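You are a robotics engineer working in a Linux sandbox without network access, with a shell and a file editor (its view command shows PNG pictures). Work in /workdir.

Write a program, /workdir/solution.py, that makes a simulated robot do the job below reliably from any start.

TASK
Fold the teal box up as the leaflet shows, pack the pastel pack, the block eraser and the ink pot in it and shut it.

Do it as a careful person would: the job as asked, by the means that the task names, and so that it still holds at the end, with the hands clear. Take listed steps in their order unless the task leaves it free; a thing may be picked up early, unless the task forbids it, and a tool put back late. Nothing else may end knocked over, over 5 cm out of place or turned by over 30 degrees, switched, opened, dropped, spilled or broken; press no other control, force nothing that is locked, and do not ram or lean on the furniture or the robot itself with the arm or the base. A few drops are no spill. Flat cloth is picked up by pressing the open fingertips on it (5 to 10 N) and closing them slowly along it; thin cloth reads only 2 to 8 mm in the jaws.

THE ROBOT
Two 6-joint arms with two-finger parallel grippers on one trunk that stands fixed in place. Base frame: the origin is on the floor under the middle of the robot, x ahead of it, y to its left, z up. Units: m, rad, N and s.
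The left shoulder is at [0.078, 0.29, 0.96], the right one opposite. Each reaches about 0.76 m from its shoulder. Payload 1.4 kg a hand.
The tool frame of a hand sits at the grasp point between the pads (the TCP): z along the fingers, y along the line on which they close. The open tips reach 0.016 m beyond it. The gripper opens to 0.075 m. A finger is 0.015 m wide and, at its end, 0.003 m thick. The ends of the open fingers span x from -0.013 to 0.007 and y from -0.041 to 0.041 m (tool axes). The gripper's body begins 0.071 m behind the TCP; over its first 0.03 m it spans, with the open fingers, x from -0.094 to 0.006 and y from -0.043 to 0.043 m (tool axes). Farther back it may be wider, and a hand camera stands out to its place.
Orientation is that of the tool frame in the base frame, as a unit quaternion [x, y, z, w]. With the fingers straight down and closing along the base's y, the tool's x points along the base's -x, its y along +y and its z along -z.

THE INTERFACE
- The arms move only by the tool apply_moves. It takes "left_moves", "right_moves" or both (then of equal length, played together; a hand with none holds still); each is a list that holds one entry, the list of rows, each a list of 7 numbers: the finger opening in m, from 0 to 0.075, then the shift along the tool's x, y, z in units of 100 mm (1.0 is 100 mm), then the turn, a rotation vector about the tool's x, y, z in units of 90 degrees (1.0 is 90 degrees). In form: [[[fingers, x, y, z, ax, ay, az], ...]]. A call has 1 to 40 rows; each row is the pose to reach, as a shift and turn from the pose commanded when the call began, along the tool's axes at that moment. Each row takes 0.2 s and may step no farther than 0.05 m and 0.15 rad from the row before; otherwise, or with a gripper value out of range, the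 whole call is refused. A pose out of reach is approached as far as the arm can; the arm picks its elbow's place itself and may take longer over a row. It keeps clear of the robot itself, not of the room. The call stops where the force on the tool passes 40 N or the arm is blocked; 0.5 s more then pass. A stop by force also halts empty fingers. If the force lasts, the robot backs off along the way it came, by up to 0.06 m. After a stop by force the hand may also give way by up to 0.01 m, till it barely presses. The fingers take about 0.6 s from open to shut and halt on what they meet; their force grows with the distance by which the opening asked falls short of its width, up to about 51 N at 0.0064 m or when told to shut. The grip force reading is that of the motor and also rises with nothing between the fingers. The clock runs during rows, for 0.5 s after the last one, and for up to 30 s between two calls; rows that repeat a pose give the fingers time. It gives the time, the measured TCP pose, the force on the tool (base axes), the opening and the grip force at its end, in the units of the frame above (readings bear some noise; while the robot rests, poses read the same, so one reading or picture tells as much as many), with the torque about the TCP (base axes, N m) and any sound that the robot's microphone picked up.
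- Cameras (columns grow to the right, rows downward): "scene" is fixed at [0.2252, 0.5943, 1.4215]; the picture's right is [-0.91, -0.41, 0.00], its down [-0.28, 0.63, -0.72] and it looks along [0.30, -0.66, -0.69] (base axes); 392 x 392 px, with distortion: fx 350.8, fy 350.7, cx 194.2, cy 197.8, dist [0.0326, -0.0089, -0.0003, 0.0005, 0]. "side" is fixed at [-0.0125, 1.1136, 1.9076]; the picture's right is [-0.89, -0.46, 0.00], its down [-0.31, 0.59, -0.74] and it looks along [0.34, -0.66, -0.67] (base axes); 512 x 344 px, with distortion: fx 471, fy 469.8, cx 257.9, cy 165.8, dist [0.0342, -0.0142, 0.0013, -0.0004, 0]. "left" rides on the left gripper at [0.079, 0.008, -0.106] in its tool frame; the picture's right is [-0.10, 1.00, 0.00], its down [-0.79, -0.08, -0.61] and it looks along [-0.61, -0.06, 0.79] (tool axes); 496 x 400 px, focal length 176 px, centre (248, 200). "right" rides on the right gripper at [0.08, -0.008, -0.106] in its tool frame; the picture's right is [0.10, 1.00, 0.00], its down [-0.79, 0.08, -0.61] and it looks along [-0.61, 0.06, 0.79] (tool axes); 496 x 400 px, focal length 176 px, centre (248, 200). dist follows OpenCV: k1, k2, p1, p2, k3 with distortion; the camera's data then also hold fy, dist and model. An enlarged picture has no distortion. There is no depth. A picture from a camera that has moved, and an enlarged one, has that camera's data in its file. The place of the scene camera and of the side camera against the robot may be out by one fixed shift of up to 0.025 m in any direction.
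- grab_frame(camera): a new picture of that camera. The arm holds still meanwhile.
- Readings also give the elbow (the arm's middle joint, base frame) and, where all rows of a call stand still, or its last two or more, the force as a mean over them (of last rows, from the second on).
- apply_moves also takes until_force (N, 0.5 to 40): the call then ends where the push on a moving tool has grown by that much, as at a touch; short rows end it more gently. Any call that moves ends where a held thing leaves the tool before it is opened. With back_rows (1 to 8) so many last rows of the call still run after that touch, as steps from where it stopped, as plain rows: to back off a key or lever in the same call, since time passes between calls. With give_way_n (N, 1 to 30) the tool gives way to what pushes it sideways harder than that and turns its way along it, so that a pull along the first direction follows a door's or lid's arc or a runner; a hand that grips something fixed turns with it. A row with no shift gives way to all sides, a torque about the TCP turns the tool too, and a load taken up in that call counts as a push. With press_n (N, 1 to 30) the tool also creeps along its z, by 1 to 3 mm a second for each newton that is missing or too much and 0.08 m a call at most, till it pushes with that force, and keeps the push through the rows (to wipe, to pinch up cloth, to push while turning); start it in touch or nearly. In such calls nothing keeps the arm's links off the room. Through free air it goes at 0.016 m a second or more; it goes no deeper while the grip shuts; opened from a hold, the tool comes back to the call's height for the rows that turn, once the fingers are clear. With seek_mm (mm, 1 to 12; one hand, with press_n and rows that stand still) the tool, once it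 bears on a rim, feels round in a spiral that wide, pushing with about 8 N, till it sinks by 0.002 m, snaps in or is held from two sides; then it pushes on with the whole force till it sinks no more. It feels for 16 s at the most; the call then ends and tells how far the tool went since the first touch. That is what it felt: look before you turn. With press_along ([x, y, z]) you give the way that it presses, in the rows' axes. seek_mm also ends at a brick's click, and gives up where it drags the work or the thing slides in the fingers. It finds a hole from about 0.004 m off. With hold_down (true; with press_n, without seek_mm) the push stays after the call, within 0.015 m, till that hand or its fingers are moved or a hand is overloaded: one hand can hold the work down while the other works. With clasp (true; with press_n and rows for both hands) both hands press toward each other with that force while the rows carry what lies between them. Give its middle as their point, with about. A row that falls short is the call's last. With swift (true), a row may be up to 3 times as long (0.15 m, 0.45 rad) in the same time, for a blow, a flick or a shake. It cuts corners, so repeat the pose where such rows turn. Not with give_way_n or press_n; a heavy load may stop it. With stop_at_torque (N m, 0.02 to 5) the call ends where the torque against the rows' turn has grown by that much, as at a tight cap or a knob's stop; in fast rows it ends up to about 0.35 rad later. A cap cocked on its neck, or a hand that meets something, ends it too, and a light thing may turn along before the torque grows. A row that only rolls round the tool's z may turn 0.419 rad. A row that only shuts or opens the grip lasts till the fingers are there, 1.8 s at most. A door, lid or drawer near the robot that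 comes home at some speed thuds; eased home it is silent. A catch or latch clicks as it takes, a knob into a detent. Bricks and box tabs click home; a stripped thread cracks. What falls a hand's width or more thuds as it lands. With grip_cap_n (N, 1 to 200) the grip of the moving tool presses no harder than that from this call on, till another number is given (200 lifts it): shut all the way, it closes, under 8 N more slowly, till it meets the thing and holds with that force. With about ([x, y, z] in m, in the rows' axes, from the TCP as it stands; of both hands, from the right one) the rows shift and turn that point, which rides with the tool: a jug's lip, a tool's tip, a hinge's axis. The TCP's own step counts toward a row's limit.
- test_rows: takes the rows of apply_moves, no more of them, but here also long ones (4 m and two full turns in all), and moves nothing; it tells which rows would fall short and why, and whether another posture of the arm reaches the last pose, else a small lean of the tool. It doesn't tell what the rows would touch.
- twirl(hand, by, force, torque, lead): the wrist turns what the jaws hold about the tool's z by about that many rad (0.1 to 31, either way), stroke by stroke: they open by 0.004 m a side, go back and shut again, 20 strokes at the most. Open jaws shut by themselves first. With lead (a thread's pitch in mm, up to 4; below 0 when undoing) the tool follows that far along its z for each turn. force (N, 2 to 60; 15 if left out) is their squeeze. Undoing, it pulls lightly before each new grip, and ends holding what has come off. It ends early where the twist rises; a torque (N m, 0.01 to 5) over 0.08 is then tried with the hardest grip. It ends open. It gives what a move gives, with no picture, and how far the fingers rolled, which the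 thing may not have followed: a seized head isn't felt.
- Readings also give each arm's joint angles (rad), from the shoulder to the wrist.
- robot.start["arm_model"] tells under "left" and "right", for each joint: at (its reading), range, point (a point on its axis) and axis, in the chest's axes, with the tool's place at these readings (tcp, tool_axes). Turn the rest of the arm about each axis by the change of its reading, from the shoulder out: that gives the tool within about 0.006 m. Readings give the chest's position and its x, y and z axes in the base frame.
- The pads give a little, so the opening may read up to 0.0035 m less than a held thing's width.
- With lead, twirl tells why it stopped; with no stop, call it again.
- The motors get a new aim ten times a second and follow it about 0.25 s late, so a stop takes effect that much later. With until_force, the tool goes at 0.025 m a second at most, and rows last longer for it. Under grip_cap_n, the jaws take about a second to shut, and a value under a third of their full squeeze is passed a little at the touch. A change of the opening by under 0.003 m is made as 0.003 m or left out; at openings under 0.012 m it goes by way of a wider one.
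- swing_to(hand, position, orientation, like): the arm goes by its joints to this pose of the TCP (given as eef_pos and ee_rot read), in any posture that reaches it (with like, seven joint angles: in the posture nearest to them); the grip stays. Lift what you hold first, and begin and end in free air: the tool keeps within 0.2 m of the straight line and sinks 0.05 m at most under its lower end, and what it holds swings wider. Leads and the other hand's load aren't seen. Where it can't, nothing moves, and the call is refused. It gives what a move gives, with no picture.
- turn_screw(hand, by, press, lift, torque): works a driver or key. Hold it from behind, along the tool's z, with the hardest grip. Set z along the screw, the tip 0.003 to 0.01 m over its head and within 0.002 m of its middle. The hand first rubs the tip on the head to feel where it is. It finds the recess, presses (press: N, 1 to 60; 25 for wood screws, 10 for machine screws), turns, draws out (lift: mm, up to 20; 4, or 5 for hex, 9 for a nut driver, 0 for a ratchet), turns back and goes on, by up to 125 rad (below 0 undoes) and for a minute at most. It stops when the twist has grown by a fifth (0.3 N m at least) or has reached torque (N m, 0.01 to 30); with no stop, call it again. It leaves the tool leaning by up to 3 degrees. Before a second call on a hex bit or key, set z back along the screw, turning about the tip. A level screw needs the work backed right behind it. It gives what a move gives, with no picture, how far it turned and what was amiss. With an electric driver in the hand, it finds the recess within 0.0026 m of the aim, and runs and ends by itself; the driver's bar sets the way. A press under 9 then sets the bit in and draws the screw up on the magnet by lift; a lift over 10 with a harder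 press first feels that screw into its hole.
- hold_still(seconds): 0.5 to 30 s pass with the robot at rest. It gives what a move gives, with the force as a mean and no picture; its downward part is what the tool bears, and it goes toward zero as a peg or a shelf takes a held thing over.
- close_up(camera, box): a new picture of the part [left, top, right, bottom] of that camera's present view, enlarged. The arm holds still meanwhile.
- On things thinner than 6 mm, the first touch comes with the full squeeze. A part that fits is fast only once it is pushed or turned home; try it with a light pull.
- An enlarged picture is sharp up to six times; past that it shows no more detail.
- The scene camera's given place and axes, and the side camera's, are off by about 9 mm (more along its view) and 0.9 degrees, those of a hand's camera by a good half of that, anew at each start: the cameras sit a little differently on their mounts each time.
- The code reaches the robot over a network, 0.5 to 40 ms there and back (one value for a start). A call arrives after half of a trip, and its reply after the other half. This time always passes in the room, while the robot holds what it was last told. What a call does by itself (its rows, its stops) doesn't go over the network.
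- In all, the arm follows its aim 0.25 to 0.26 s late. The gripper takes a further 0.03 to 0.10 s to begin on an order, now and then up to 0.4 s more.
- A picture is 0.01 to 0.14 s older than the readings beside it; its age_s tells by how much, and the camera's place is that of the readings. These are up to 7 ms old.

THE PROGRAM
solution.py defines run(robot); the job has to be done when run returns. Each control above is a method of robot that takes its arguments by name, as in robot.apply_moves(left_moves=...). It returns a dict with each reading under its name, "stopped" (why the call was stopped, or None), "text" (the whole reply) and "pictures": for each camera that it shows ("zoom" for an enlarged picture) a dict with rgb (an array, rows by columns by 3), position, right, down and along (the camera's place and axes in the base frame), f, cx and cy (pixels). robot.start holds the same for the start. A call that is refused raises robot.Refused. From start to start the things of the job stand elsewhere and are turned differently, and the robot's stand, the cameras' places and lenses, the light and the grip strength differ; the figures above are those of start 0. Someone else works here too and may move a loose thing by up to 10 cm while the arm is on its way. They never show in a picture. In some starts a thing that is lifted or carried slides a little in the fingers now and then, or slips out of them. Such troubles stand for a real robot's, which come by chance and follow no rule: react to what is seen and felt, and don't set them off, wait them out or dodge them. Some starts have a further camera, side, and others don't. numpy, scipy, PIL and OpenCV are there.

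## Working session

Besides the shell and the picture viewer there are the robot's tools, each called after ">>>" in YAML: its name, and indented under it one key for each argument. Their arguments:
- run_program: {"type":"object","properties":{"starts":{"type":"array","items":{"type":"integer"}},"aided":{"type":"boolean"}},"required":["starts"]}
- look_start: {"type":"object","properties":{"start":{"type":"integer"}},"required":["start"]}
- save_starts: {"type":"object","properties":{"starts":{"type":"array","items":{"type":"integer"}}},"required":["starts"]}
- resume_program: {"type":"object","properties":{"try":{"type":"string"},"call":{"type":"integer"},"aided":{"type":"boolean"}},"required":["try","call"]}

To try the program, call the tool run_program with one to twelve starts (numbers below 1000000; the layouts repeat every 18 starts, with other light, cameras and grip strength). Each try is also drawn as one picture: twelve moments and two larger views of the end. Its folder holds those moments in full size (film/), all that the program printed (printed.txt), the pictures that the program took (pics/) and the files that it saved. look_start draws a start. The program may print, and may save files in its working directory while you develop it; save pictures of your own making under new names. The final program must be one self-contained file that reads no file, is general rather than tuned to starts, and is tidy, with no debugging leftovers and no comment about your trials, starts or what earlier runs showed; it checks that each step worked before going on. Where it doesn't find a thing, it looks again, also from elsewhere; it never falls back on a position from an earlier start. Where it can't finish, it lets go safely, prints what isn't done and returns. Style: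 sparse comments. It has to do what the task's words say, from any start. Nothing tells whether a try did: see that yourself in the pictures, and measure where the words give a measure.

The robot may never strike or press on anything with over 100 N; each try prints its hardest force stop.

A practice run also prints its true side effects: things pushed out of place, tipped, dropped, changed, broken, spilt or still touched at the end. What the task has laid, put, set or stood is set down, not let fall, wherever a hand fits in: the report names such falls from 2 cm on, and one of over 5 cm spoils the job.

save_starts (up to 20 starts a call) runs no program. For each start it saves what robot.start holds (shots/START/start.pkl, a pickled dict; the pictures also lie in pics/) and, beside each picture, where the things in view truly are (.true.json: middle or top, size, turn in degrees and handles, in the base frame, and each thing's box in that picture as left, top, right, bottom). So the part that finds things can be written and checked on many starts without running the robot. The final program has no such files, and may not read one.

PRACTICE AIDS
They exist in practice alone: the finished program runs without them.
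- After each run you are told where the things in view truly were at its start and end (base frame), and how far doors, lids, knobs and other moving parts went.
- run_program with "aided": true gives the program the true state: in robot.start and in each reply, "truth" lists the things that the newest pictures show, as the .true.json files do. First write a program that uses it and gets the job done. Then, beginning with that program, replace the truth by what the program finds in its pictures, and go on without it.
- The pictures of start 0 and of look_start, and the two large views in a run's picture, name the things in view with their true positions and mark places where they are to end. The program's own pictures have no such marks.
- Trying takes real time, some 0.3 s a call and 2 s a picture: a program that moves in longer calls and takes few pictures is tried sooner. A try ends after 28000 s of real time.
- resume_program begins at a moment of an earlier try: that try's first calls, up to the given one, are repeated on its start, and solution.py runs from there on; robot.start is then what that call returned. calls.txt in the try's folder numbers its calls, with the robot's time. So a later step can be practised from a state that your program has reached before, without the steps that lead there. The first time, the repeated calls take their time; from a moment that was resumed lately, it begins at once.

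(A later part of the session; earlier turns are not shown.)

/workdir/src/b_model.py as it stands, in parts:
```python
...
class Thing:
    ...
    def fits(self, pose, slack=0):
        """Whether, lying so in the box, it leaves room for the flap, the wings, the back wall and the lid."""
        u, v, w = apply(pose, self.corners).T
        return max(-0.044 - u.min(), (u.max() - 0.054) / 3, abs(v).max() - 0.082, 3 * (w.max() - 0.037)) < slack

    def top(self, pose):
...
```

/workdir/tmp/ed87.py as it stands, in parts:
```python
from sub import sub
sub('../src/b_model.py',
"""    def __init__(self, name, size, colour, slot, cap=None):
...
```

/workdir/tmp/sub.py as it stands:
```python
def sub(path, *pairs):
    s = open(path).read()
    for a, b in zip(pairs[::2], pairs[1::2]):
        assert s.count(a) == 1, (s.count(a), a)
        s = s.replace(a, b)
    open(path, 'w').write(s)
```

```bash
cd /workdir && cp tmp/src_bak_086/*.py src/ && cd tmp && cat > ed88.py <<'EOF'
from sub import sub
sub('../src/b_model.py',
"""        return max(-0.044 - u.min(), (u.max() - 0.054) / 3, abs(v).max() - 0.082, 3 * (w.max() - 0.037)) < slack
""",
"""        sideways = max(-0.082 - v.min(), (v.max() - 0.082) / 1.7)
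        return max(-0.044 - u.min(), (u.max() - 0.054) / 3, sideways, 3 * (w.max() - 0.037)) < slack
""")
EOF
python3 ed88.py && cd .. && python3 dev/final.py && diff tmp/final_086.py solution.py; cp solution.py tmp/final_092.py; rm -rf tmp/src_bak_092; cp -r src tmp/src_bak_092
```

```text
unused [] []
1952 lines; long: 0
309c309,310
<         return max(-0.044 - u.min(), (u.max() - 0.054) / 3, abs(v).max() - 0.082, 3 * (w.max() - 0.037)) < slack
---
>         sideways = max(-0.082 - v.min(), (v.max() - 0.082) / 1.7)
>         return max(-0.044 - u.min(), (u.max() - 0.054) / 3, sideways, 3 * (w.max() - 0.037)) < slack
```

>>> run_program:
  starts: [372,373,374,375,376,377,378,379,380,381,382,383]
  aided: false

```text
start 372: the program ran to its end; ended at 1125 s after 543 calls; force stops 1, the hardest at 40 N; side effects: none; picture: runs/092_start372/film.png
truly, at the start (base frame, m): teal box middle [0.433, 0.058, 0.742], turned 87.0 degrees; pastel pack middle [0.268, -0.112, 0.748], turned 77.0 degrees; teal box inside top [0.432, 0.058, 0.743], turned 87.0 degrees; block eraser middle [0.353, -0.169, 0.748], turned 7.0 degrees; ink pot middle [0.378, -0.236, 0.755], turned 95.0 degrees; teal box lid middle [0.267, 0.068, 0.742], turned to 0.1 degrees (shut 90.0, open 0.0); teal box lid flap middle [0.191, 0.073, 0.742], turned to -0.0 degrees (shut 90.0, open 0.0); teal box back wall middle [0.348, 0.063, 0.742], turned to -0.0 degrees (shut 90.0, open 0.0); teal box left lid wing middle [0.258, -0.045, 0.742], turned to 0.0 degrees (shut 90.0, open 0.0); teal box right lid wing middle [0.272, 0.181, 0.742], turned to 0.0 degrees (shut 90.0, open 0.0); teal box left back ear middle [0.341, -0.06, 0.742], turned to 0.0 degrees (shut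 90.0, open 0.0); teal box right back ear middle [0.356, 0.186, 0.742], turned to 0.0 degrees (shut 90.0, open 0.0); teal box left side middle [0.426, -0.065, 0.742], turned to -0.0 degrees (shut 90.0, open 0.0); teal box right side middle [0.441, 0.181, 0.742], turned to -0.0 degrees (shut 90.0, open 0.0); folded red t-shirt middle [0.345, 0.32, 0.771], turned -89.0 degrees; teal box front wall middle [0.519, 0.053, 0.742], turned to -0.1 degrees (shut 90.0, open 0.0)
truly, at the end (base frame, m): teal box middle [0.368, 0.096, 0.741], turned -89.0 degrees; pastel pack middle [0.359, 0.046, 0.751], turned 90.0 degrees; teal box inside top [0.37, 0.096, 0.743], turned -89.0 degrees; block eraser middle [0.356, 0.1, 0.751], turned -105.0 degrees; ink pot middle [0.353, 0.143, 0.758], turned 165.0 degrees; folded red t-shirt middle [0.344, 0.322, 0.771], turned -87.0 degrees; folded red t-shirt middle [0.355, 0.325, 0.75], turned -91.0 degrees; painting t-shirt middle [0.417, 0.574, 0.766], its own corners (two of the hem, then the upper outer ends) [[0.435, 0.566, 0.741], [0.401, 0.625, 0.741], [0.379, 0.661, 0.745], [0.483, 0.501, 0.741]], the middle of its top edge [0.417, 0.689, 0.741], 24% lying open; teal box left lid wing middle [0.371, 0.192, 0.771], turned to 90.8 degrees (shut 90.0, open 0.0); teal box left side middle [0.367, 0.197, 0.763], turned to 89.3 degrees (shut 90.0, open 0.0); teal box left front ear middle [0.306, 0.17, 0.763], turned to 89.5 degrees (shut 90.0, open 0.0); teal box left back ear middle [0.428, 0.174, 0.763], turned to 89.3 degrees (shut 90.0, open 0.0); teal box wall top middle [0.307, 0.095, 0.785], turned to 85.3 degrees (shut 90.0, open 0.0); teal box lid flap middle [0.315, 0.095, 0.771], turned to 87.8 degrees (shut 90.0, open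 0.0); teal box lid middle [0.375, 0.096, 0.786], turned to 91.3 degrees (shut 90.0, open 0.0); teal box front wall middle [0.303, 0.095, 0.763], turned to 89.3 degrees (shut 90.0, open 0.0)
truly, parts that move: teal box lid turns from 90 (shut) to 0 (open) degrees: 0.1 at the start, -0.6 to 91.3 on the way, 91.3 at the end; teal box lid flap turns from 90 (shut) to 0 (open) degrees: -0 at the start, -0 to 118.3 on the way, 87.8 at the end; teal box back wall turns from 90 (shut) to 0 (open) degrees: -0 at the start, -1.1 to 90.6 on the way, 86.9 at the end; teal box left lid wing turns from 90 (shut) to 0 (open) degrees: 0 at the start, 0 to 154.7 on the way, 90.8 at the end; teal box right lid wing turns from 90 (shut) to 0 (open) degrees: 0 at the start, 0 to 156.2 on the way, 93 at the end; teal box left back ear turns from 90 (shut) to 0 (open) degrees: 0 at the start, -2.1 to 147.7 on the way, 89.3 at the end; teal box right back ear turns from 90 (shut) to 0 (open) degrees: 0 at the start, -1.9 to 147.2 on the way, 89.3 at the end; teal box left side turns from 90 (shut) to 0 (open) degrees: -0 at the start, -0 to 135.4 on the way, 89.3 at the end
Setback while trying to fold in the right front ear: a move was cut short.
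The box is folded, packed and shut.

start 373: the program ran to its end; ended at 949 s after 464 calls; force stops 0; side effects: none; picture: runs/092_start373/film.png
truly, at the start (base frame, m): teal box middle [0.392, 0.167, 0.742], turned -108.0 degrees; pastel pack middle [0.302, -0.051, 0.748], turned 155.0 degrees; teal box inside top [0.394, 0.166, 0.743], turned -108.0 degrees; block eraser middle [0.578, -0.058, 0.748], turned -28.0 degrees; ink pot middle [0.397, -0.092, 0.755], turned 95.0 degrees; teal box front wall middle [0.311, 0.193, 0.742], turned to -0.1 degrees (shut 90.0, open 0.0); teal box wall top middle [0.287, 0.201, 0.742], turned to 0.0 degrees (shut 90.0, open 0.0); teal box inner wall middle [0.264, 0.209, 0.742], turned to 0.0 degrees (shut 90.0, open 0.0); teal box left front ear middle [0.347, 0.311, 0.742], turned to -0.0 degrees (shut 90.0, open 0.0); teal box left side middle [0.43, 0.284, 0.742], turned to -0.0 degrees (shut 90.0, open 0.0); teal box right front ear middle [0.27, 0.077, 0.742], turned to -0.0 degrees (shut 90.0, open 0.0); teal box back wall middle [0.474, 0.14, 0.742], turned to -0.0 degrees (shut 90.0, open 0.0); teal box right side middle [0.354, 0.05, 0.742], turned to -0.0 degrees (shut 90.0, open 0.0); teal box left back ear middle [0.511, 0.257, 0.742], turned to 0.0 degrees (shut 90.0, open 0.0); teal box right back ear middle [0.435, 0.023, 0.742], turned to 0.0 degrees (shut 90.0, open 0.0); folded red t-shirt middle [0.395, 0.42, 0.771], turned -89.0 degrees
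truly, at the end (base frame, m): teal box middle [0.356, 0.119, 0.741], turned -92.0 degrees; pastel pack middle [0.359, 0.07, 0.751], turned 88.0 degrees; teal box inside top [0.358, 0.119, 0.743], turned -92.0 degrees; ink pot middle [0.361, 0.167, 0.758], turned 163.0 degrees; folded red t-shirt middle [0.395, 0.42, 0.771], turned -89.0 degrees; folded red t-shirt middle [0.405, 0.425, 0.75], turned -91.0 degrees; teal box left lid wing middle [0.363, 0.216, 0.771], turned to 90.8 degrees (shut 90.0, open 0.0); teal box left side middle [0.36, 0.221, 0.763], turned to 89.4 degrees (shut 90.0, open 0.0); teal box left front ear middle [0.298, 0.196, 0.763], turned to 89.5 degrees (shut 90.0, open 0.0); teal box left back ear middle [0.42, 0.194, 0.763], turned to 89.3 degrees (shut 90.0, open 0.0); teal box wall top middle [0.295, 0.121, 0.785], turned to 86.6 degrees (shut 90.0, open 0.0); teal box lid flap middle [0.303, 0.121, 0.771], turned to 87.8 degrees (shut 90.0, open 0.0); teal box lid middle [0.363, 0.119, 0.786], turned to 91.3 degrees (shut 90.0, open 0.0); teal box front wall middle [0.292, 0.122, 0.763], turned to 89.3 degrees (shut 90.0, open 0.0); teal box inner wall middle [0.299, 0.121, 0.764], turned to 92.5 degrees (shut 90.0, open 0.0); teal box back wall middle [0.421, 0.117, 0.763], turned to 86.9 degrees (shut 90.0, open 0.0)
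truly, parts that move: teal box front wall turns from 90 (shut) to 0 (open) degrees: -0.1 at the start, -0.1 to 91.4 on the way, 89.3 at the end; teal box wall top turns from 90 (shut) to 0 (open) degrees: 0 at the start, 0 to 93.7 on the way, 86.6 at the end; teal box inner wall turns from 90 (shut) to 0 (open) degrees: 0 at the start, 0 to 110.5 on the way, 92.5 at the end; teal box left front ear turns from 90 (shut) to 0 (open) degrees: -0 at the start, -3.1 to 144.4 on the way, 89.5 at the end; teal box left side turns from 90 (shut) to 0 (open) degrees: -0 at the start, -0 to 135.9 on the way, 89.4 at the end; teal box right front ear turns from 90 (shut) to 0 (open) degrees: -0 at the start, -0.2 to 146.2 on the way, 89.5 at the end; teal box back wall turns from 90 (shut) to 0 (open) degrees: -0 at the start, -0.4 to 90.6 on the way, 86.9 at the end; teal box right side turns from 90 (shut) to 0 (open) degrees: -0 at the start, -0 to 133.4 on the way, 89 at the end
The box is folded, packed and shut.

start 374: the program ran to its end; ended at 1029 s after 501 calls; force stops 0; side effects: none; picture: runs/092_start374/film.png
truly, at the start (base frame, m): teal box middle [0.446, 0.194, 0.741], turned -60.0 degrees; pastel pack middle [0.291, 0.002, 0.748], turned 13.0 degrees; teal box inside top [0.448, 0.195, 0.743], turned -60.0 degrees; block eraser middle [0.358, -0.025, 0.748], turned 165.0 degrees; ink pot middle [0.472, -0.02, 0.755], turned 28.0 degrees; teal box left front ear middle [0.309, 0.257, 0.741], turned to -0.0 degrees (shut 90.0, open 0.0); teal box right front ear middle [0.431, 0.044, 0.741], turned to -0.0 degrees (shut 90.0, open 0.0); teal box left side middle [0.385, 0.301, 0.741], turned to 0.0 degrees (shut 90.0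, open 0.0); teal box front wall middle [0.372, 0.152, 0.741], turned to -0.0 degrees (shut 90.0, open 0.0); teal box wall top middle [0.35, 0.139, 0.741], turned to -0.0 degrees (shut 90.0, open 0.0); teal box inner wall middle [0.329, 0.127, 0.741], turned to 0.0 degrees (shut 90.0, open 0.0); teal box left back ear middle [0.459, 0.343, 0.741], turned to 0.0 degrees (shut 90.0, open 0.0); teal box right side middle [0.507, 0.087, 0.741], turned to 0.0 degrees (shut 90.0, open 0.0); teal box back wall middle [0.521, 0.237, 0.741], turned to -0.0 degrees (shut 90.0, open 0.0); teal box left lid wing middle [0.537, 0.376, 0.741], turned to 0.0 degrees (shut 90.0, open 0.0); folded red t-shirt middle [0.445, 0.52, 0.771], turned -89.0 degrees
truly, at the end (base frame, m): teal box middle [0.361, 0.098, 0.741], turned -89.0 degrees; pastel pack middle [0.367, 0.044, 0.751], turned -88.0 degrees; teal box inside top [0.362, 0.098, 0.743], turned -89.0 degrees; block eraser middle [0.361, 0.094, 0.751], turned 136.0 degrees; ink pot middle [0.355, 0.15, 0.758], turned 89.0 degrees; folded red t-shirt middle [0.445, 0.52, 0.771], turned -89.0 degrees; teal box left side middle [0.359, 0.2, 0.763], turned to 90.0 degrees (shut 90.0, open 0.0); teal box left lid wing middle [0.364, 0.195, 0.765], turned to 91.8 degrees (shut 90.0, open 0.0); teal box left front ear middle [0.298, 0.171, 0.763], turned to 89.5 degrees (shut 90.0, open 0.0); folded red t-shirt middle [0.455, 0.524, 0.75], turned -91.0 degrees; teal box left back ear middle [0.42, 0.176, 0.763], turned to 89.4 degrees (shut 90.0, open 0.0); teal box wall top middle [0.3, 0.097, 0.785], turned to 83.6 degrees (shut 90.0, open 0.0); teal box lid middle [0.368, 0.098, 0.781], turned to 95.8 degrees (shut 90.0, open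 0.0); teal box inner wall middle [0.303, 0.097, 0.764], turned to 95.4 degrees (shut 90.0, open 0.0); teal box front wall middle [0.296, 0.097, 0.763], turned to 89.3 degrees (shut 90.0, open 0.0); teal box lid flap middle [0.308, 0.097, 0.761], turned to 83.8 degrees (shut 90.0, open 0.0)
truly, parts that move: teal box left front ear turns from 90 (shut) to 0 (open) degrees: -0 at the start, -0 to 146.2 on the way, 89.5 at the end; teal box right front ear turns from 90 (shut) to 0 (open) degrees: -0 at the start, -1.3 to 146.1 on the way, 89.5 at the end; teal box left side turns from 90 (shut) to 0 (open) degrees: 0 at the start, 0 to 134 on the way, 90 at the end; teal box front wall turns from 90 (shut) to 0 (open) degrees: -0 at the start, -0 to 91.6 on the way, 89.3 at the end; teal box wall top turns from 90 (shut) to 0 (open) degrees: -0 at the start, -0 to 93.1 on the way, 83.6 at the end; teal box inner wall turns from 90 (shut) to 0 (open) degrees: 0 at the start, 0 to 110.8 on the way, 95.4 at the end; teal box left back ear turns from 90 (shut) to 0 (open) degrees: 0 at the start, 0 to 148.1 on the way, 89.4 at the end; teal box right side turns from 90 (shut) to 0 (open) degrees: 0 at the start, 0 to 134.9 on the way, 89.7 at the end
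The box is folded, packed and shut.

start 375: the program ran to its end; ended at 983 s after 479 calls; force stops 0; side effects: none; picture: runs/092_start375/film.png
truly, at the start (base frame, m): teal box middle [0.399, 0.13, 0.741], turned -80.0 degrees; pastel pack middle [0.305, -0.082, 0.748], turned -77.0 degrees; teal box inside top [0.401, 0.13, 0.743], turned -80.0 degrees; block eraser middle [0.453, -0.114, 0.748], turned 121.0 degrees; ink pot middle [0.527, -0.081, 0.755], turned 158.0 degrees; teal box right front ear middle [0.335, -0.007, 0.741], turned to -0.0 degrees (shut 90.0, open 0.0); teal box right side middle [0.421, 0.009, 0.741], turned to 0.0 degrees (shut 90.0, open 0.0); teal box front wall middle [0.315, 0.114, 0.741], turned to -0.0 degrees (shut 90.0, open 0.0); teal box wall top middle [0.29, 0.11, 0.741], turned to -0.0 degrees (shut 90.0, open 0.0); teal box inner wall middle [0.266, 0.105, 0.741], turned to 0.0 degrees (shut 90.0, open 0.0); teal box left front ear middle [0.29, 0.235, 0.741], turned to -0.0 degrees (shut 90.0, open 0.0); teal box left side middle [0.377, 0.251, 0.741], turned to 0.0 degrees (shut 90.0, open 0.0); teal box right back ear middle [0.505, 0.024, 0.741], turned to 0.0 degrees (shut 90.0, open 0.0); teal box back wall middle [0.483, 0.145, 0.741], turned to -0.0 degrees (shut 90.0, open 0.0); teal box left back ear middle [0.461, 0.266, 0.741], turned to 0.0 degrees (shut 90.0, open 0.0); folded red t-shirt middle [0.395, 0.42, 0.771], turned -89.0 degrees
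truly, at the end (base frame, m): teal box middle [0.365, 0.092, 0.741], turned -91.0 degrees; teal box inside top [0.366, 0.092, 0.743], turned -91.0 degrees; block eraser middle [0.367, 0.102, 0.751], turned 89.0 degrees; ink pot middle [0.364, 0.156, 0.758], turned 179.0 degrees; folded red t-shirt middle [0.395, 0.42, 0.771], turned -89.0 degrees; folded red t-shirt middle [0.405, 0.424, 0.75], turned -91.0 degrees; teal box left side middle [0.367, 0.194, 0.763], turned to 89.1 degrees (shut 90.0, open 0.0); teal box left lid wing middle [0.371, 0.189, 0.769], turned to 90.6 degrees (shut 90.0, open 0.0); teal box left front ear middle [0.305, 0.168, 0.763], turned to 89.5 degrees (shut 90.0, open 0.0); teal box left back ear middle [0.427, 0.168, 0.763], turned to 89.3 degrees (shut 90.0, open 0.0); teal box wall top middle [0.303, 0.093, 0.785], turned to 88.8 degrees (shut 90.0, open 0.0); teal box lid flap middle [0.312, 0.093, 0.768], turned to 86.7 degrees (shut 90.0, open 0.0); teal box lid middle [0.372, 0.092, 0.785], turned to 92.6 degrees (shut 90.0, open 0.0); teal box front wall middle [0.3, 0.093, 0.763], turned to 89.3 degrees (shut 90.0, open 0.0); teal box inner wall middle [0.307, 0.093, 0.764], turned to 90.3 degrees (shut 90.0, open 0.0); painting t-shirt middle [0.467, 0.674, 0.766], its own corners (two of the hem, then the upper outer ends) [[0.485, 0.666, 0.741], [0.451, 0.725, 0.741], [0.429, 0.761, 0.745], [0.533, 0.601, 0.741]], the middle of its top edge [0.467, 0.789, 0.741], 24% lying open
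truly, parts that move: teal box right front ear turns from 90 (shut) to 0 (open) degrees: -0 at the start, -2.8 to 145.4 on the way, 89.5 at the end; teal box right side turns from 90 (shut) to 0 (open) degrees: 0 at the start, 0 to 135.7 on the way, 89.5 at the end; teal box front wall turns from 90 (shut) to 0 (open) degrees: -0 at the start, -0 to 91.5 on the way, 89.3 at the end; teal box wall top turns from 90 (shut) to 0 (open) degrees: -0 at the start, -0 to 97.6 on the way, 88.8 at the end; teal box inner wall turns from 90 (shut) to 0 (open) degrees: 0 at the start, 0 to 111 on the way, 90.3 at the end; teal box left front ear turns from 90 (shut) to 0 (open) degrees: -0 at the start, -1.1 to 146.1 on the way, 89.5 at the end; teal box left side turns from 90 (shut) to 0 (open) degrees: 0 at the start, 0 to 134.8 on the way, 89.1 at the end; teal box right back ear turns from 90 (shut) to 0 (open) degrees: 0 at the start, -2.8 to 144.6 on the way, 89.3 at the end
The box is folded, packed and shut.

start 376: the program ran to its end; ended at 969 s after 478 calls; force stops 0; side effects: none; picture: runs/092_start376/film.png
truly, at the start (base frame, m): teal box middle [0.284, 0.128, 0.741], turned -83.0 degrees; pastel pack middle [0.255, -0.095, 0.748], turned -92.0 degrees; teal box inside top [0.285, 0.128, 0.743], turned -83.0 degrees; block eraser middle [0.362, -0.113, 0.748], turned 58.0 degrees; ink pot middle [0.473, -0.072, 0.755], turned -172.0 degrees; teal box back wall middle [0.369, 0.138, 0.741], turned to -0.0 degrees (shut 90.0, open 0.0); teal box left back ear middle [0.354, 0.26, 0.741], turned to 0.0 degrees (shut 90.0, open 0.0); teal box left side middle [0.269, 0.25, 0.741], turned to 0.0 degrees (shut 90.0, open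 0.0); teal box lid middle [0.449, 0.147, 0.741], turned to -0.0 degrees (shut 90.0, open 0.0); teal box left lid wing middle [0.439, 0.259, 0.741], turned to 0.0 degrees (shut 90.0, open 0.0); teal box front wall middle [0.198, 0.118, 0.741], turned to -0.0 degrees (shut 90.0, open 0.0); teal box left front ear middle [0.182, 0.24, 0.741], turned to -0.0 degrees (shut 90.0, open 0.0); teal box right back ear middle [0.382, 0.015, 0.741], turned to 0.0 degrees (shut 90.0, open 0.0); teal box lid flap middle [0.524, 0.156, 0.741], turned to 0.0 degrees (shut 90.0, open 0.0); teal box right front ear middle [0.21, -0.004, 0.741], turned to -0.0 degrees (shut 90.0, open 0.0); teal box right side middle [0.298, 0.005, 0.741], turned to 0.0 degrees (shut 90.0, open 0.0)
truly, at the end (base frame, m): teal box middle [0.37, 0.087, 0.741], turned -87.0 degrees; pastel pack middle [0.366, 0.039, 0.751], turned -87.0 degrees; teal box inside top [0.371, 0.087, 0.743], turned -87.0 degrees; block eraser middle [0.353, 0.1, 0.751], turned 62.0 degrees; ink pot middle [0.372, 0.141, 0.758], turned -117.0 degrees; folded red t-shirt middle [0.395, 0.42, 0.771], turned -89.0 degrees; folded red t-shirt middle [0.405, 0.425, 0.75], turned -91.0 degrees; teal box left side middle [0.364, 0.189, 0.763], turned to 89.2 degrees (shut 90.0, open 0.0); teal box left lid wing middle [0.369, 0.184, 0.769], turned to 90.6 degrees (shut 90.0, open 0.0); teal box left front ear middle [0.305, 0.158, 0.763], turned to 89.5 degrees (shut 90.0, open 0.0); teal box left back ear middle [0.426, 0.167, 0.763], turned to 89.3 degrees (shut 90.0, open 0.0); teal box wall top middle [0.309, 0.084, 0.785], turned to 85.8 degrees (shut 90.0, open 0.0); teal box lid middle [0.377, 0.087, 0.785], turned to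 92.6 degrees (shut 90.0, open 0.0); teal box lid flap middle [0.317, 0.084, 0.768], turned to 86.8 degrees (shut 90.0, open 0.0); teal box inner wall middle [0.313, 0.084, 0.764], turned to 93.3 degrees (shut 90.0, open 0.0); teal box front wall middle [0.305, 0.083, 0.763], turned to 89.3 degrees (shut 90.0, open 0.0)
truly, parts that move: teal box back wall turns from 90 (shut) to 0 (open) degrees: -0 at the start, -0.6 to 90.6 on the way, 87 at the end; teal box left back ear turns from 90 (shut) to 0 (open) degrees: 0 at the start, 0 to 146.9 on the way, 89.3 at the end; teal box left side turns from 90 (shut) to 0 (open) degrees: 0 at the start, 0 to 131.5 on the way, 89.2 at the end; teal box lid turns from 90 (shut) to 0 (open) degrees: -0 at the start, -0.6 to 92.7 on the way, 92.6 at the end; teal box left lid wing turns from 90 (shut) to 0 (open) degrees: 0 at the start, 0 to 154.7 on the way, 90.6 at the end; teal box front wall turns from 90 (shut) to 0 (open) degrees: -0 at the start, -0 to 91.4 on the way, 89.3 at the end; teal box left front ear turns from 90 (shut) to 0 (open) degrees: -0 at the start, -0 to 144.6 on the way, 89.5 at the end; teal box right back ear turns from 90 (shut) to 0 (open) degrees: 0 at the start, -3.7 to 147.3 on the way, 89.3 at the end
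The box is folded, packed and shut.

start 377: the program ran to its end; ended at 944 s after 452 calls; force stops 0; side effects: none; picture: runs/092_start377/film.png
truly, at the start (base frame, m): teal box middle [0.391, 0.117, 0.741], turned -77.0 degrees; pastel pack middle [0.288, -0.115, 0.748], turned 97.0 degrees; teal box inside top [0.393, 0.117, 0.743], turned -77.0 degrees; block eraser middle [0.521, -0.116, 0.748], turned -92.0 degrees; ink pot middle [0.432, -0.088, 0.755], turned -40.0 degrees; teal box front wall middle [0.308, 0.097, 0.741], turned to -0.0 degrees (shut 90.0, open 0.0); teal box wall top middle [0.283, 0.091, 0.741], turned to -0.0 degrees (shut 90.0, open 0.0); teal box inner wall middle [0.26, 0.086, 0.741], turned to 0.0 degrees (shut 90.0, open 0.0); teal box left front ear middle [0.277, 0.216, 0.741], turned to -0.0 degrees (shut 90.0, open 0.0); teal box right front ear middle [0.334, -0.023, 0.741], turned to -0.0 degrees (shut 90.0, open 0.0); teal box left side middle [0.362, 0.237, 0.741], turned to 0.0 degrees (shut 90.0, open 0.0); teal box right side middle [0.419, -0.003, 0.741], turned to 0.0 degrees (shut 90.0, open 0.0); teal box back wall middle [0.474, 0.137, 0.741], turned to -0.0 degrees (shut 90.0, open 0.0); teal box left back ear middle [0.445, 0.256, 0.741], turned to 0.0 degrees (shut 90.0, open 0.0); teal box right back ear middle [0.502, 0.017, 0.741], turned to 0.0 degrees (shut 90.0, open 0.0); teal box lid middle [0.553, 0.156, 0.741], turned to -0.0 degrees (shut 90.0, open 0.0)
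truly, at the end (base frame, m): teal box middle [0.362, 0.088, 0.741], turned -91.0 degrees; pastel pack middle [0.356, 0.04, 0.751], turned 89.0 degrees; teal box inside top [0.364, 0.088, 0.743], turned -91.0 degrees; block eraser middle [0.366, 0.093, 0.751], turned -91.0 degrees; folded red t-shirt middle [0.395, 0.42, 0.771], turned -89.0 degrees; folded red t-shirt middle [0.405, 0.424, 0.75], turned -91.0 degrees; teal box left lid wing middle [0.369, 0.185, 0.769], turned to 90.5 degrees (shut 90.0, open 0.0); teal box left side middle [0.364, 0.19, 0.763], turned to 89.1 degrees (shut 90.0, open 0.0); teal box left front ear middle [0.303, 0.164, 0.763], turned to 89.5 degrees (shut 90.0, open 0.0); teal box left back ear middle [0.425, 0.164, 0.763], turned to 89.3 degrees (shut 90.0, open 0.0); teal box wall top middle [0.301, 0.09, 0.785], turned to 88.3 degrees (shut 90.0, open 0.0); teal box lid middle [0.37, 0.088, 0.785], turned to 92.4 degrees (shut 90.0, open 0.0); teal box lid flap middle [0.31, 0.089, 0.768], turned to 86.9 degrees (shut 90.0, open 0.0); teal box front wall middle [0.298, 0.09, 0.763], turned to 89.3 degrees (shut 90.0, open 0.0); teal box inner wall middle [0.305, 0.089, 0.764], turned to 90.8 degrees (shut 90.0, open 0.0); painting t-shirt middle [0.467, 0.674, 0.766], its own corners (two of the hem, then the upper outer ends) [[0.485, 0.666, 0.741], [0.451, 0.725, 0.741], [0.429, 0.761, 0.745], [0.533, 0.601, 0.741]], the middle of its top edge [0.467, 0.789, 0.741], 24% lying open
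truly, parts that move: teal box front wall turns from 90 (shut) to 0 (open) degrees: -0 at the start, -0 to 91.5 on the way, 89.3 at the end; teal box wall top turns from 90 (shut) to 0 (open) degrees: -0 at the start, -0 to 97.8 on the way, 88.3 at the end; teal box inner wall turns from 90 (shut) to 0 (open) degrees: 0 at the start, 0 to 109.6 on the way, 90.8 at the end; teal box left front ear turns from 90 (shut) to 0 (open) degrees: -0 at the start, -0.4 to 145.1 on the way, 89.5 at the end; teal box right front ear turns from 90 (shut) to 0 (open) degrees: -0 at the start, -2.4 to 145.8 on the way, 89.5 at the end; teal box left side turns from 90 (shut) to 0 (open) degrees: 0 at the start, 0 to 134.3 on the way, 89.1 at the end; teal box right side turns from 90 (shut) to 0 (open) degrees: 0 at the start, 0 to 135.5 on the way, 89.5 at the end; teal box back wall turns from 90 (shut) to 0 (open) degrees: -0 at the start, -0.5 to 90.6 on the way, 87 at the end
The box is folded, packed and shut.

start 378: the program ran to its end; ended at 1088 s after 514 calls; force stops 0; side effects: none; picture: runs/092_start378/film.png
truly, at the start (base frame, m): teal box middle [0.411, 0.104, 0.741], turned -85.0 degrees; pastel pack middle [0.433, -0.11, 0.748], turned -36.0 degrees; teal box inside top [0.413, 0.104, 0.743], turned -85.0 degrees; block eraser middle [0.319, -0.12, 0.748], turned 38.0 degrees; ink pot middle [0.638, -0.056, 0.755], turned 167.0 degrees; teal box right front ear middle [0.334, -0.026, 0.741], turned to -0.0 degrees (shut 90.0, open 0.0); teal box wall top middle [0.301, 0.094, 0.741], turned to -0.0 degrees (shut 90.0, open 0.0); teal box front wall middle [0.326, 0.096, 0.741], turned to -0.0 degrees (shut 90.0, open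 0.0); teal box inner wall middle [0.276, 0.092, 0.741], turned to 0.0 degrees (shut 90.0, open 0.0); teal box left front ear middle [0.313, 0.219, 0.741], turned to -0.0 degrees (shut 90.0, open 0.0); teal box right side middle [0.422, -0.019, 0.741], turned to 0.0 degrees (shut 90.0, open 0.0); teal box left side middle [0.4, 0.227, 0.741], turned to 0.0 degrees (shut 90.0, open 0.0); teal box right back ear middle [0.506, -0.011, 0.741], turned to 0.0 degrees (shut 90.0, open 0.0); teal box back wall middle [0.496, 0.111, 0.741], turned to -0.0 degrees (shut 90.0, open 0.0); teal box left back ear middle [0.485, 0.234, 0.741], turned to 0.0 degrees (shut 90.0, open 0.0); teal box right lid wing middle [0.589, 0.006, 0.741], turned to 0.0 degrees (shut 90.0, open 0.0)
truly, at the end (base frame, m): teal box middle [0.357, 0.109, 0.741], turned -87.0 degrees; pastel pack middle [0.357, 0.063, 0.751], turned -87.0 degrees; teal box inside top [0.359, 0.11, 0.743], turned -87.0 degrees; block eraser middle [0.351, 0.123, 0.751], turned -117.0 degrees; ink pot middle [0.36, 0.171, 0.758], turned -87.0 degrees; folded red t-shirt middle [0.445, 0.42, 0.771], turned -89.0 degrees; folded red t-shirt middle [0.455, 0.424, 0.75], turned -91.0 degrees; teal box left lid wing middle [0.356, 0.206, 0.77], turned to 91.1 degrees (shut 90.0, open 0.0); teal box left side middle [0.351, 0.211, 0.763], turned to 89.6 degrees (shut 90.0, open 0.0); teal box left front ear middle [0.292, 0.18, 0.763], turned to 89.5 degrees (shut 90.0, open 0.0); teal box left back ear middle [0.414, 0.19, 0.763], turned to 89.3 degrees (shut 90.0, open 0.0); teal box wall top middle [0.297, 0.106, 0.785], turned to 88.2 degrees (shut 90.0, open 0.0); teal box lid middle [0.365, 0.11, 0.786], turned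 to 91.7 degrees (shut 90.0, open 0.0); teal box lid flap middle [0.305, 0.106, 0.77], turned to 87.5 degrees (shut 90.0, open 0.0); teal box front wall middle [0.293, 0.106, 0.763], turned to 89.3 degrees (shut 90.0, open 0.0); teal box inner wall middle [0.3, 0.106, 0.764], turned to 90.9 degrees (shut 90.0, open 0.0)
truly, parts that move: teal box right front ear turns from 90 (shut) to 0 (open) degrees: -0 at the start, -2.5 to 146.5 on the way, 89.5 at the end; teal box wall top turns from 90 (shut) to 0 (open) degrees: -0 at the start, -0 to 97.5 on the way, 88.2 at the end; teal box front wall turns from 90 (shut) to 0 (open) degrees: -0 at the start, -0 to 91.5 on the way, 89.3 at the end; teal box inner wall turns from 90 (shut) to 0 (open) degrees: 0 at the start, 0 to 110 on the way, 90.9 at the end; teal box left front ear turns from 90 (shut) to 0 (open) degrees: -0 at the start, -1.5 to 146.4 on the way, 89.5 at the end; teal box right side turns from 90 (shut) to 0 (open) degrees: 0 at the start, 0 to 135.6 on the way, 89.4 at the end; teal box left side turns from 90 (shut) to 0 (open) degrees: 0 at the start, 0 to 135 on the way, 89.6 at the end; teal box right back ear turns from 90 (shut) to 0 (open) degrees: 0 at the start, -2.4 to 146.2 on the way, 89.3 at the end
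Setback while trying to pack the things: the ink pot was not found.
The box is folded, packed and shut.

start 379: the program ran to its end; ended at 1047 s after 512 calls; force stops 0; side effects: none; picture: runs/092_start379/film.png
truly, at the start (base frame, m): teal box middle [0.458, 0.07, 0.741], turned -98.0 degrees; pastel pack middle [0.592, -0.158, 0.748], turned 8.0 degrees; teal box inside top [0.459, 0.07, 0.743], turned -98.0 degrees; block eraser middle [0.444, -0.137, 0.748], turned -69.0 degrees; ink pot middle [0.689, -0.136, 0.755], turned -34.0 degrees; teal box inner wall middle [0.324, 0.088, 0.741], turned to 0.0 degrees (shut 90.0, open 0.0); teal box wall top middle [0.348, 0.085, 0.741], turned to -0.0 degrees (shut 90.0, open 0.0); teal box front wall middle [0.373, 0.081, 0.741], turned to -0.0 degrees (shut 90.0, open 0.0); teal box left front ear middle [0.387, 0.204, 0.741], turned to -0.0 degrees (shut 90.0, open 0.0); teal box right front ear middle [0.354, -0.04, 0.741], turned to -0.0 degrees (shut 90.0, open 0.0); teal box left side middle [0.474, 0.192, 0.741], turned to 0.0 degrees (shut 90.0, open 0.0); teal box right side middle [0.441, -0.052, 0.741], turned to 0.0 degrees (shut 90.0, open 0.0); teal box back wall middle [0.543, 0.059, 0.741], turned to -0.0 degrees (shut 90.0, open 0.0); teal box left back ear middle [0.558, 0.181, 0.741], turned to 0.0 degrees (shut 90.0, open 0.0); teal box right back ear middle [0.526, -0.063, 0.741], turned to 0.0 degrees (shut 90.0, open 0.0); folded red t-shirt middle [0.495, 0.37, 0.771], turned -89.0 degrees
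truly, at the end (base frame, m): teal box middle [0.366, 0.102, 0.741], turned -88.0 degrees; pastel pack middle [0.363, 0.052, 0.751], turned -88.0 degrees; teal box inside top [0.367, 0.102, 0.743], turned -88.0 degrees; block eraser middle [0.356, 0.109, 0.751], turned -103.0 degrees; ink pot middle [0.376, 0.155, 0.758], turned -7.0 degrees; teal box left lid wing middle [0.366, 0.199, 0.771], turned to 90.3 degrees (shut 90.0, open 0.0); folded red t-shirt middle [0.495, 0.37, 0.771], turned -89.0 degrees; teal box left side middle [0.361, 0.203, 0.763], turned to 89.0 degrees (shut 90.0, open 0.0); teal box left front ear middle [0.302, 0.174, 0.763], turned to 89.5 degrees (shut 90.0, open 0.0); folded red t-shirt middle [0.505, 0.374, 0.75], turned -91.0 degrees; teal box left back ear middle [0.423, 0.182, 0.763], turned to 89.3 degrees (shut 90.0, open 0.0); teal box wall top middle [0.305, 0.099, 0.785], turned to 85.5 degrees (shut 90.0, open 0.0); teal box lid flap middle [0.313, 0.099, 0.773], turned to 88.3 degrees (shut 90.0, open 0.0); teal box lid middle [0.373, 0.102, 0.787], turned to 90.6 degrees (shut 90.0, open 0.0); teal box inner wall middle [0.308, 0.099, 0.764], turned to 93.5 degrees (shut 90.0, open 0.0); teal box front wall middle [0.301, 0.099, 0.763], turned to 89.3 degrees (shut 90.0, open 0.0)
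truly, parts that move: teal box inner wall turns from 90 (shut) to 0 (open) degrees: 0 at the start, 0 to 110.7 on the way, 93.5 at the end; teal box wall top turns from 90 (shut) to 0 (open) degrees: -0 at the start, -0 to 94.7 on the way, 85.5 at the end; teal box front wall turns from 90 (shut) to 0 (open) degrees: -0 at the start, -0 to 91.5 on the way, 89.3 at the end; teal box left front ear turns from 90 (shut) to 0 (open) degrees: -0 at the start, -0 to 145.2 on the way, 89.5 at the end; teal box right front ear turns from 90 (shut) to 0 (open) degrees: -0 at the start, -2.5 to 146.3 on the way, 89.5 at the end; teal box left side turns from 90 (shut) to 0 (open) degrees: 0 at the start, 0 to 132.1 on the way, 89 at the end; teal box right side turns from 90 (shut) to 0 (open) degrees: 0 at the start, 0 to 135.6 on the way, 88.9 at the end; teal box back wall turns from 90 (shut) to 0 (open) degrees: -0 at the start, -0.6 to 90.6 on the way, 86.8 at the end
The box is folded, packed and shut.

start 380: the program ran to its end; ended at 980 s after 481 calls; force stops 0; side effects: none; picture: runs/092_start380/film.png
truly, at the start (base frame, m): teal box middle [0.408, 0.099, 0.741], turned -61.0 degrees; pastel pack middle [0.295, -0.12, 0.748], turned -59.0 degrees; teal box inside top [0.41, 0.1, 0.743], turned -61.0 degrees; block eraser middle [0.523, -0.106, 0.748], turned -145.0 degrees; ink pot middle [0.588, -0.108, 0.755], turned -59.0 degrees; teal box left side middle [0.348, 0.206, 0.741], turned to 0.0 degrees (shut 90.0, open 0.0); teal box left front ear middle [0.272, 0.163, 0.741], turned to -0.0 degrees (shut 90.0, open 0.0); teal box left back ear middle [0.422, 0.248, 0.741], turned to 0.0 degrees (shut 90.0, open 0.0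); teal box front wall middle [0.334, 0.057, 0.741], turned to -0.0 degrees (shut 90.0, open 0.0); teal box back wall middle [0.483, 0.141, 0.741], turned to -0.0 degrees (shut 90.0, open 0.0); teal box wall top middle [0.312, 0.045, 0.741], turned to -0.0 degrees (shut 90.0, open 0.0); teal box inner wall middle [0.291, 0.033, 0.741], turned to 0.0 degrees (shut 90.0, open 0.0); teal box left lid wing middle [0.5, 0.28, 0.741], turned to 0.0 degrees (shut 90.0, open 0.0); teal box right front ear middle [0.392, -0.051, 0.741], turned to -0.0 degrees (shut 90.0, open 0.0); teal box lid middle [0.553, 0.18, 0.741], turned to -0.0 degrees (shut 90.0, open 0.0); teal box right side middle [0.469, -0.008, 0.741], turned to 0.0 degrees (shut 90.0, open 0.0)
truly, at the end (base frame, m): teal box middle [0.363, 0.098, 0.741], turned -91.0 degrees; pastel pack middle [0.354, 0.049, 0.751], turned -91.0 degrees; teal box inside top [0.365, 0.098, 0.743], turned -91.0 degrees; block eraser middle [0.366, 0.104, 0.751], turned 104.0 degrees; ink pot middle [0.363, 0.153, 0.758], turned -17.0 degrees; folded red t-shirt middle [0.445, 0.42, 0.771], turned -89.0 degrees; folded red t-shirt middle [0.455, 0.424, 0.75], turned -91.0 degrees; teal box left side middle [0.365, 0.2, 0.763], turned to 89.2 degrees (shut 90.0, open 0.0); teal box left lid wing middle [0.37, 0.195, 0.768], turned to 90.1 degrees (shut 90.0, open 0.0); teal box left front ear middle [0.304, 0.174, 0.763], turned to 89.5 degrees (shut 90.0, open 0.0); teal box left back ear middle [0.426, 0.175, 0.763], turned to 89.3 degrees (shut 90.0, open 0.0); teal box wall top middle [0.302, 0.1, 0.785], turned to 88.7 degrees (shut 90.0, open 0.0); teal box lid flap middle [0.31, 0.099, 0.767], turned to 86.3 degrees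 (shut 90.0, open 0.0); teal box lid middle [0.37, 0.098, 0.784], turned to 93.1 degrees (shut 90.0, open 0.0); teal box front wall middle [0.299, 0.1, 0.763], turned to 89.3 degrees (shut 90.0, open 0.0); teal box inner wall middle [0.306, 0.1, 0.764], turned to 90.4 degrees (shut 90.0, open 0.0)
truly, parts that move: teal box left side turns from 90 (shut) to 0 (open) degrees: 0 at the start, 0 to 134.6 on the way, 89.2 at the end; teal box left front ear turns from 90 (shut) to 0 (open) degrees: -0 at the start, -0.9 to 146.6 on the way, 89.5 at the end; teal box left back ear turns from 90 (shut) to 0 (open) degrees: 0 at the start, -0.9 to 145.3 on the way, 89.3 at the end; teal box front wall turns from 90 (shut) to 0 (open) degrees: -0 at the start, -0 to 91.6 on the way, 89.3 at the end; teal box back wall turns from 90 (shut) to 0 (open) degrees: -0 at the start, -0.5 to 90.6 on the way, 87.1 at the end; teal box wall top turns from 90 (shut) to 0 (open) degrees: -0 at the start, -0 to 97.2 on the way, 88.7 at the end; teal box inner wall turns from 90 (shut) to 0 (open) degrees: 0 at the start, 0 to 109.8 on the way, 90.4 at the end; teal box left lid wing turns from 90 (shut) to 0 (open) degrees: 0 at the start, 0 to 156.1 on the way, 90.1 at the end
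Setback while trying to fold up the right side: a move was cut short.
The box is folded, packed and shut.

start 381: the program ran to its end; ended at 929 s after 467 calls; force stops 0; side effects: none; picture: runs/092_start381/film.png
truly, at the start (base frame, m): teal box middle [0.388, 0.128, 0.741], turned -123.0 degrees; pastel pack middle [0.601, -0.08, 0.75], turned 126.0 degrees; teal box inside top [0.39, 0.127, 0.743], turned -123.0 degrees; block eraser middle [0.405, -0.102, 0.748], turned 88.0 degrees; ink pot middle [0.501, -0.127, 0.755], turned 72.0 degrees; teal box front wall middle [0.317, 0.175, 0.741], turned to 0.0 degrees (shut 90.0, open 0.0); teal box wall top middle [0.296, 0.189, 0.741], turned to 0.0 degrees (shut 90.0, open 0.0); teal box inner wall middle [0.275, 0.202, 0.741], turned to 0.0 degrees (shut 90.0, open 0.0); teal box right front ear middle [0.248, 0.073, 0.741], turned to 0.0 degrees (shut 90.0, open 0.0); teal box right side middle [0.321, 0.025, 0.741], turned to 0.0 degrees (shut 90.0, open 0.0); teal box right back ear middle [0.392, -0.021, 0.741], turned to 0.0 degrees (shut 90.0, open 0.0); teal box back wall middle [0.46, 0.081, 0.742], turned to 0.0 degrees (shut 90.0, open 0.0); teal box right lid wing middle [0.468, -0.059, 0.741], turned to 0.0 degrees (shut 90.0, open 0.0); teal box left front ear middle [0.382, 0.279, 0.741], turned to -0.0 degrees (shut 90.0, open 0.0); teal box left side middle [0.456, 0.231, 0.741], turned to -0.0 degrees (shut 90.0, open 0.0); teal box left back ear middle [0.527, 0.184, 0.742], turned to 0.0 degrees (shut 90.0, open 0.0)
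truly, at the end (base frame, m): teal box middle [0.362, 0.097, 0.741], turned -90.0 degrees; pastel pack middle [0.369, 0.046, 0.751], turned 91.0 degrees; teal box inside top [0.363, 0.097, 0.743], turned -90.0 degrees; block eraser middle [0.355, 0.105, 0.751], turned 75.0 degrees; ink pot middle [0.365, 0.145, 0.758], turned 75.0 degrees; folded red t-shirt middle [0.445, 0.42, 0.771], turned -89.0 degrees; folded red t-shirt middle [0.455, 0.424, 0.75], turned -91.0 degrees; teal box left lid wing middle [0.365, 0.194, 0.772], turned to 91.1 degrees (shut 90.0, open 0.0); teal box left side middle [0.362, 0.199, 0.763], turned to 89.2 degrees (shut 90.0, open 0.0); teal box left front ear middle [0.301, 0.172, 0.763], turned to 89.5 degrees (shut 90.0, open 0.0); teal box left back ear middle [0.423, 0.175, 0.763], turned to 89.3 degrees (shut 90.0, open 0.0); teal box wall top middle [0.301, 0.097, 0.785], turned to 87.0 degrees (shut 90.0, open 0.0); teal box lid flap middle [0.309, 0.097, 0.773], turned to 88.6 degrees (shut 90.0, open 0.0); teal box lid middle [0.369, 0.097, 0.787], turned to 90.2 degrees (shut 90.0, open 0.0); teal box front wall middle [0.297, 0.097, 0.763], turned to 89.3 degrees (shut 90.0, open 0.0); teal box inner wall middle [0.304, 0.097, 0.764], turned to 92.1 degrees (shut 90.0, open 0.0)
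truly, parts that move: teal box front wall turns from 90 (shut) to 0 (open) degrees: 0 at the start, 0 to 91.5 on the way, 89.3 at the end; teal box wall top turns from 90 (shut) to 0 (open) degrees: 0 at the start, 0 to 93.8 on the way, 87 at the end; teal box inner wall turns from 90 (shut) to 0 (open) degrees: 0 at the start, 0 to 110.9 on the way, 92.1 at the end; teal box right front ear turns from 90 (shut) to 0 (open) degrees: 0 at the start, -3.3 to 144.4 on the way, 89.5 at the end; teal box right side turns from 90 (shut) to 0 (open) degrees: 0 at the start, 0 to 136 on the way, 89 at the end; teal box right back ear turns from 90 (shut) to 0 (open) degrees: 0 at the start, -3.2 to 147 on the way, 89.3 at the end; teal box back wall turns from 90 (shut) to 0 (open) degrees: 0 at the start, -0.6 to 90.6 on the way, 86.8 at the end; teal box right lid wing turns from 90 (shut) to 0 (open) degrees: 0 at the start, 0 to 172 on the way, 103.2 at the end
The box is folded, packed and shut.

start 382: the program ran to its end; ended at 1027 s after 520 calls; force stops 0; side effects: none; picture: runs/092_start382/film.png
truly, at the start (base frame, m): teal box middle [0.499, 0.12, 0.741], turned -74.0 degrees; pastel pack middle [0.429, -0.109, 0.748], turned -114.0 degrees; teal box inside top [0.501, 0.12, 0.743], turned -74.0 degrees; block eraser middle [0.705, -0.044, 0.748], turned -92.0 degrees; ink pot middle [0.622, -0.057, 0.755], turned -64.0 degrees; teal box left front ear middle [0.381, 0.214, 0.741], turned to -0.0 degrees (shut 90.0, open 0.0); teal box wall top middle [0.393, 0.09, 0.741], turned to -0.0 degrees (shut 90.0, open 0.0); teal box inner wall middle [0.37, 0.083, 0.741], turned to 0.0 degrees (shut 90.0, open 0.0); teal box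 front wall middle [0.417, 0.096, 0.741], turned to -0.0 degrees (shut 90.0, open 0.0); teal box left side middle [0.466, 0.238, 0.741], turned to 0.0 degrees (shut 90.0, open 0.0); teal box left back ear middle [0.548, 0.261, 0.741], turned to 0.0 degrees (shut 90.0, open 0.0); teal box right front ear middle [0.448, -0.022, 0.741], turned to -0.0 degrees (shut 90.0, open 0.0); teal box back wall middle [0.582, 0.143, 0.741], turned to -0.0 degrees (shut 90.0, open 0.0); teal box right side middle [0.533, 0.001, 0.741], turned to 0.0 degrees (shut 90.0, open 0.0); folded red t-shirt middle [0.545, 0.421, 0.771], turned -89.0 degrees; teal box left lid wing middle [0.631, 0.274, 0.741], turned to 0.0 degrees (shut 90.0, open 0.0)
truly, at the end (base frame, m): teal box middle [0.384, 0.111, 0.741], turned -91.0 degrees; pastel pack middle [0.378, 0.059, 0.751], turned -91.0 degrees; teal box inside top [0.386, 0.111, 0.743], turned -91.0 degrees; block eraser middle [0.37, 0.113, 0.751], turned -76.0 degrees; ink pot middle [0.382, 0.171, 0.758], turned -1.0 degrees; teal box left lid wing middle [0.39, 0.208, 0.77], turned to 91.1 degrees (shut 90.0, open 0.0); teal box left side middle [0.386, 0.213, 0.763], turned to 89.2 degrees (shut 90.0, open 0.0); teal box left front ear middle [0.324, 0.187, 0.763], turned to 89.5 degrees (shut 90.0, open 0.0); folded red t-shirt middle [0.545, 0.421, 0.771], turned -89.0 degrees; teal box left back ear middle [0.446, 0.187, 0.763], turned to 89.3 degrees (shut 90.0, open 0.0); teal box wall top middle [0.323, 0.112, 0.785], turned to 87.4 degrees (shut 90.0, open 0.0); teal box lid flap middle [0.331, 0.112, 0.77], turned to 87.3 degrees (shut 90.0, open 0.0); folded red t-shirt middle [0.555, 0.425, 0.75], turned -91.0 degrees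; teal box front wall middle [0.32, 0.112, 0.763], turned to 89.3 degrees (shut 90.0, open 0.0); teal box inner wall middle [0.327, 0.112, 0.764], turned to 91.6 degrees (shut 90.0, open 0.0); teal box lid middle [0.391, 0.111, 0.786], turned to 91.9 degrees (shut 90.0, open 0.0)
truly, parts that move: teal box left front ear turns from 90 (shut) to 0 (open) degrees: -0 at the start, -0 to 143.2 on the way, 89.5 at the end; teal box wall top turns from 90 (shut) to 0 (open) degrees: -0 at the start, -0 to 97.2 on the way, 87.4 at the end; teal box inner wall turns from 90 (shut) to 0 (open) degrees: 0 at the start, 0 to 111.4 on the way, 91.6 at the end; teal box front wall turns from 90 (shut) to 0 (open) degrees: -0 at the start, -0.1 to 91.5 on the way, 89.3 at the end; teal box left side turns from 90 (shut) to 0 (open) degrees: 0 at the start, 0 to 134 on the way, 89.2 at the end; teal box left back ear turns from 90 (shut) to 0 (open) degrees: 0 at the start, 0 to 147.6 on the way, 89.3 at the end; teal box right front ear turns from 90 (shut) to 0 (open) degrees: -0 at the start, -3.2 to 145.7 on the way, 89.5 at the end; teal box back wall turns from 90 (shut) to 0 (open) degrees: -0 at the start, -0.8 to 90.6 on the way, 87 at the end
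The box is folded, packed and shut.

start 383: the program ran to its end; ended at 1129 s after 541 calls; force stops 0; side effects: none; picture: runs/092_start383/film.png
truly, at the start (base frame, m): teal box middle [0.379, 0.108, 0.741], turned -84.0 degrees; pastel pack middle [0.395, -0.077, 0.748], turned 130.0 degrees; teal box inside top [0.38, 0.108, 0.743], turned -84.0 degrees; block eraser middle [0.549, -0.085, 0.748], turned 147.0 degrees; ink pot middle [0.652, -0.001, 0.755], turned 108.0 degrees; teal box left side middle [0.365, 0.23, 0.741], turned to 0.0 degrees (shut 90.0, open 0.0); teal box left front ear middle [0.278, 0.22, 0.741], turned to -0.0 degrees (shut 90.0, open 0.0); teal box front wall middle [0.294, 0.098, 0.741], turned to -0.0 degrees (shut 90.0, open 0.0); teal box left back ear middle [0.45, 0.239, 0.741], turned to 0.0 degrees (shut 90.0, open 0.0); teal box wall top middle [0.269, 0.095, 0.741], turned to -0.0 degrees (shut 90.0, open 0.0); teal box inner wall middle [0.245, 0.093, 0.741], turned to -0.0 degrees (shut 90.0, open 0.0); teal box back wall middle [0.464, 0.117, 0.741], turned to -0.0 degrees (shut 90.0, open 0.0); teal box left lid wing middle [0.534, 0.238, 0.741], turned to 0.0 degrees (shut 90.0, open 0.0); teal box right front ear middle [0.305, -0.024, 0.741], turned to -0.0 degrees (shut 90.0, open 0.0); teal box lid middle [0.544, 0.126, 0.741], turned to -0.0 degrees (shut 90.0, open 0.0); teal box right side middle [0.392, -0.015, 0.741], turned to 0.0 degrees (shut 90.0, open 0.0)
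truly, at the end (base frame, m): teal box middle [0.349, 0.109, 0.741], turned -88.0 degrees; teal box inside top [0.351, 0.109, 0.743], turned -88.0 degrees; block eraser middle [0.342, 0.112, 0.751], turned 107.0 degrees; ink pot middle [0.334, 0.161, 0.758], turned -179.0 degrees; teal box left lid wing middle [0.35, 0.206, 0.771], turned to 91.1 degrees (shut 90.0, open 0.0); teal box left side middle [0.345, 0.211, 0.763], turned to 89.1 degrees (shut 90.0, open 0.0); teal box left front ear middle [0.286, 0.181, 0.763], turned to 89.5 degrees (shut 90.0, open 0.0); folded red t-shirt middle [0.495, 0.471, 0.771], turned -89.0 degrees; teal box left back ear middle [0.407, 0.189, 0.763], turned to 89.3 degrees (shut 90.0, open 0.0); folded red t-shirt middle [0.505, 0.475, 0.75], turned -91.0 degrees; teal box wall top middle [0.288, 0.107, 0.785], turned to 86.8 degrees (shut 90.0, open 0.0); teal box lid flap middle [0.297, 0.107, 0.771], turned to 88.0 degrees (shut 90.0, open 0.0); teal box lid middle [0.357, 0.109, 0.787], turned to 91.0 degrees (shut 90.0, open 0.0); teal box inner wall middle [0.292, 0.107, 0.764], turned to 92.3 degrees (shut 90.0, open 0.0); teal box front wall middle [0.285, 0.106, 0.763], turned to 89.3 degrees (shut 90.0, open 0.0); teal box back wall middle [0.415, 0.111, 0.763], turned to 86.9 degrees (shut 90.0, open 0.0)
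truly, parts that move: teal box left side turns from 90 (shut) to 0 (open) degrees: 0 at the start, 0 to 135.4 on the way, 89.1 at the end; teal box left front ear turns from 90 (shut) to 0 (open) degrees: -0 at the start, -2.2 to 144.2 on the way, 89.5 at the end; teal box front wall turns from 90 (shut) to 0 (open) degrees: -0 at the start, -0 to 91.5 on the way, 89.3 at the end; teal box left back ear turns from 90 (shut) to 0 (open) degrees: 0 at the start, -2.2 to 144.8 on the way, 89.3 at the end; teal box wall top turns from 90 (shut) to 0 (open) degrees: -0 at the start, -0 to 96.1 on the way, 86.8 at the end; teal box inner wall turns from 90 (shut) to 0 (open) degrees: -0 at the start, -0 to 109.9 on the way, 92.3 at the end; teal box back wall turns from 90 (shut) to 0 (open) degrees: -0 at the start, -0.5 to 90.6 on the way, 86.9 at the end; teal box left lid wing turns from 90 (shut) to 0 (open) degrees: 0 at the start, 0 to 160.3 on the way, 91.1 at the end
The box is folded, packed and shut.
```

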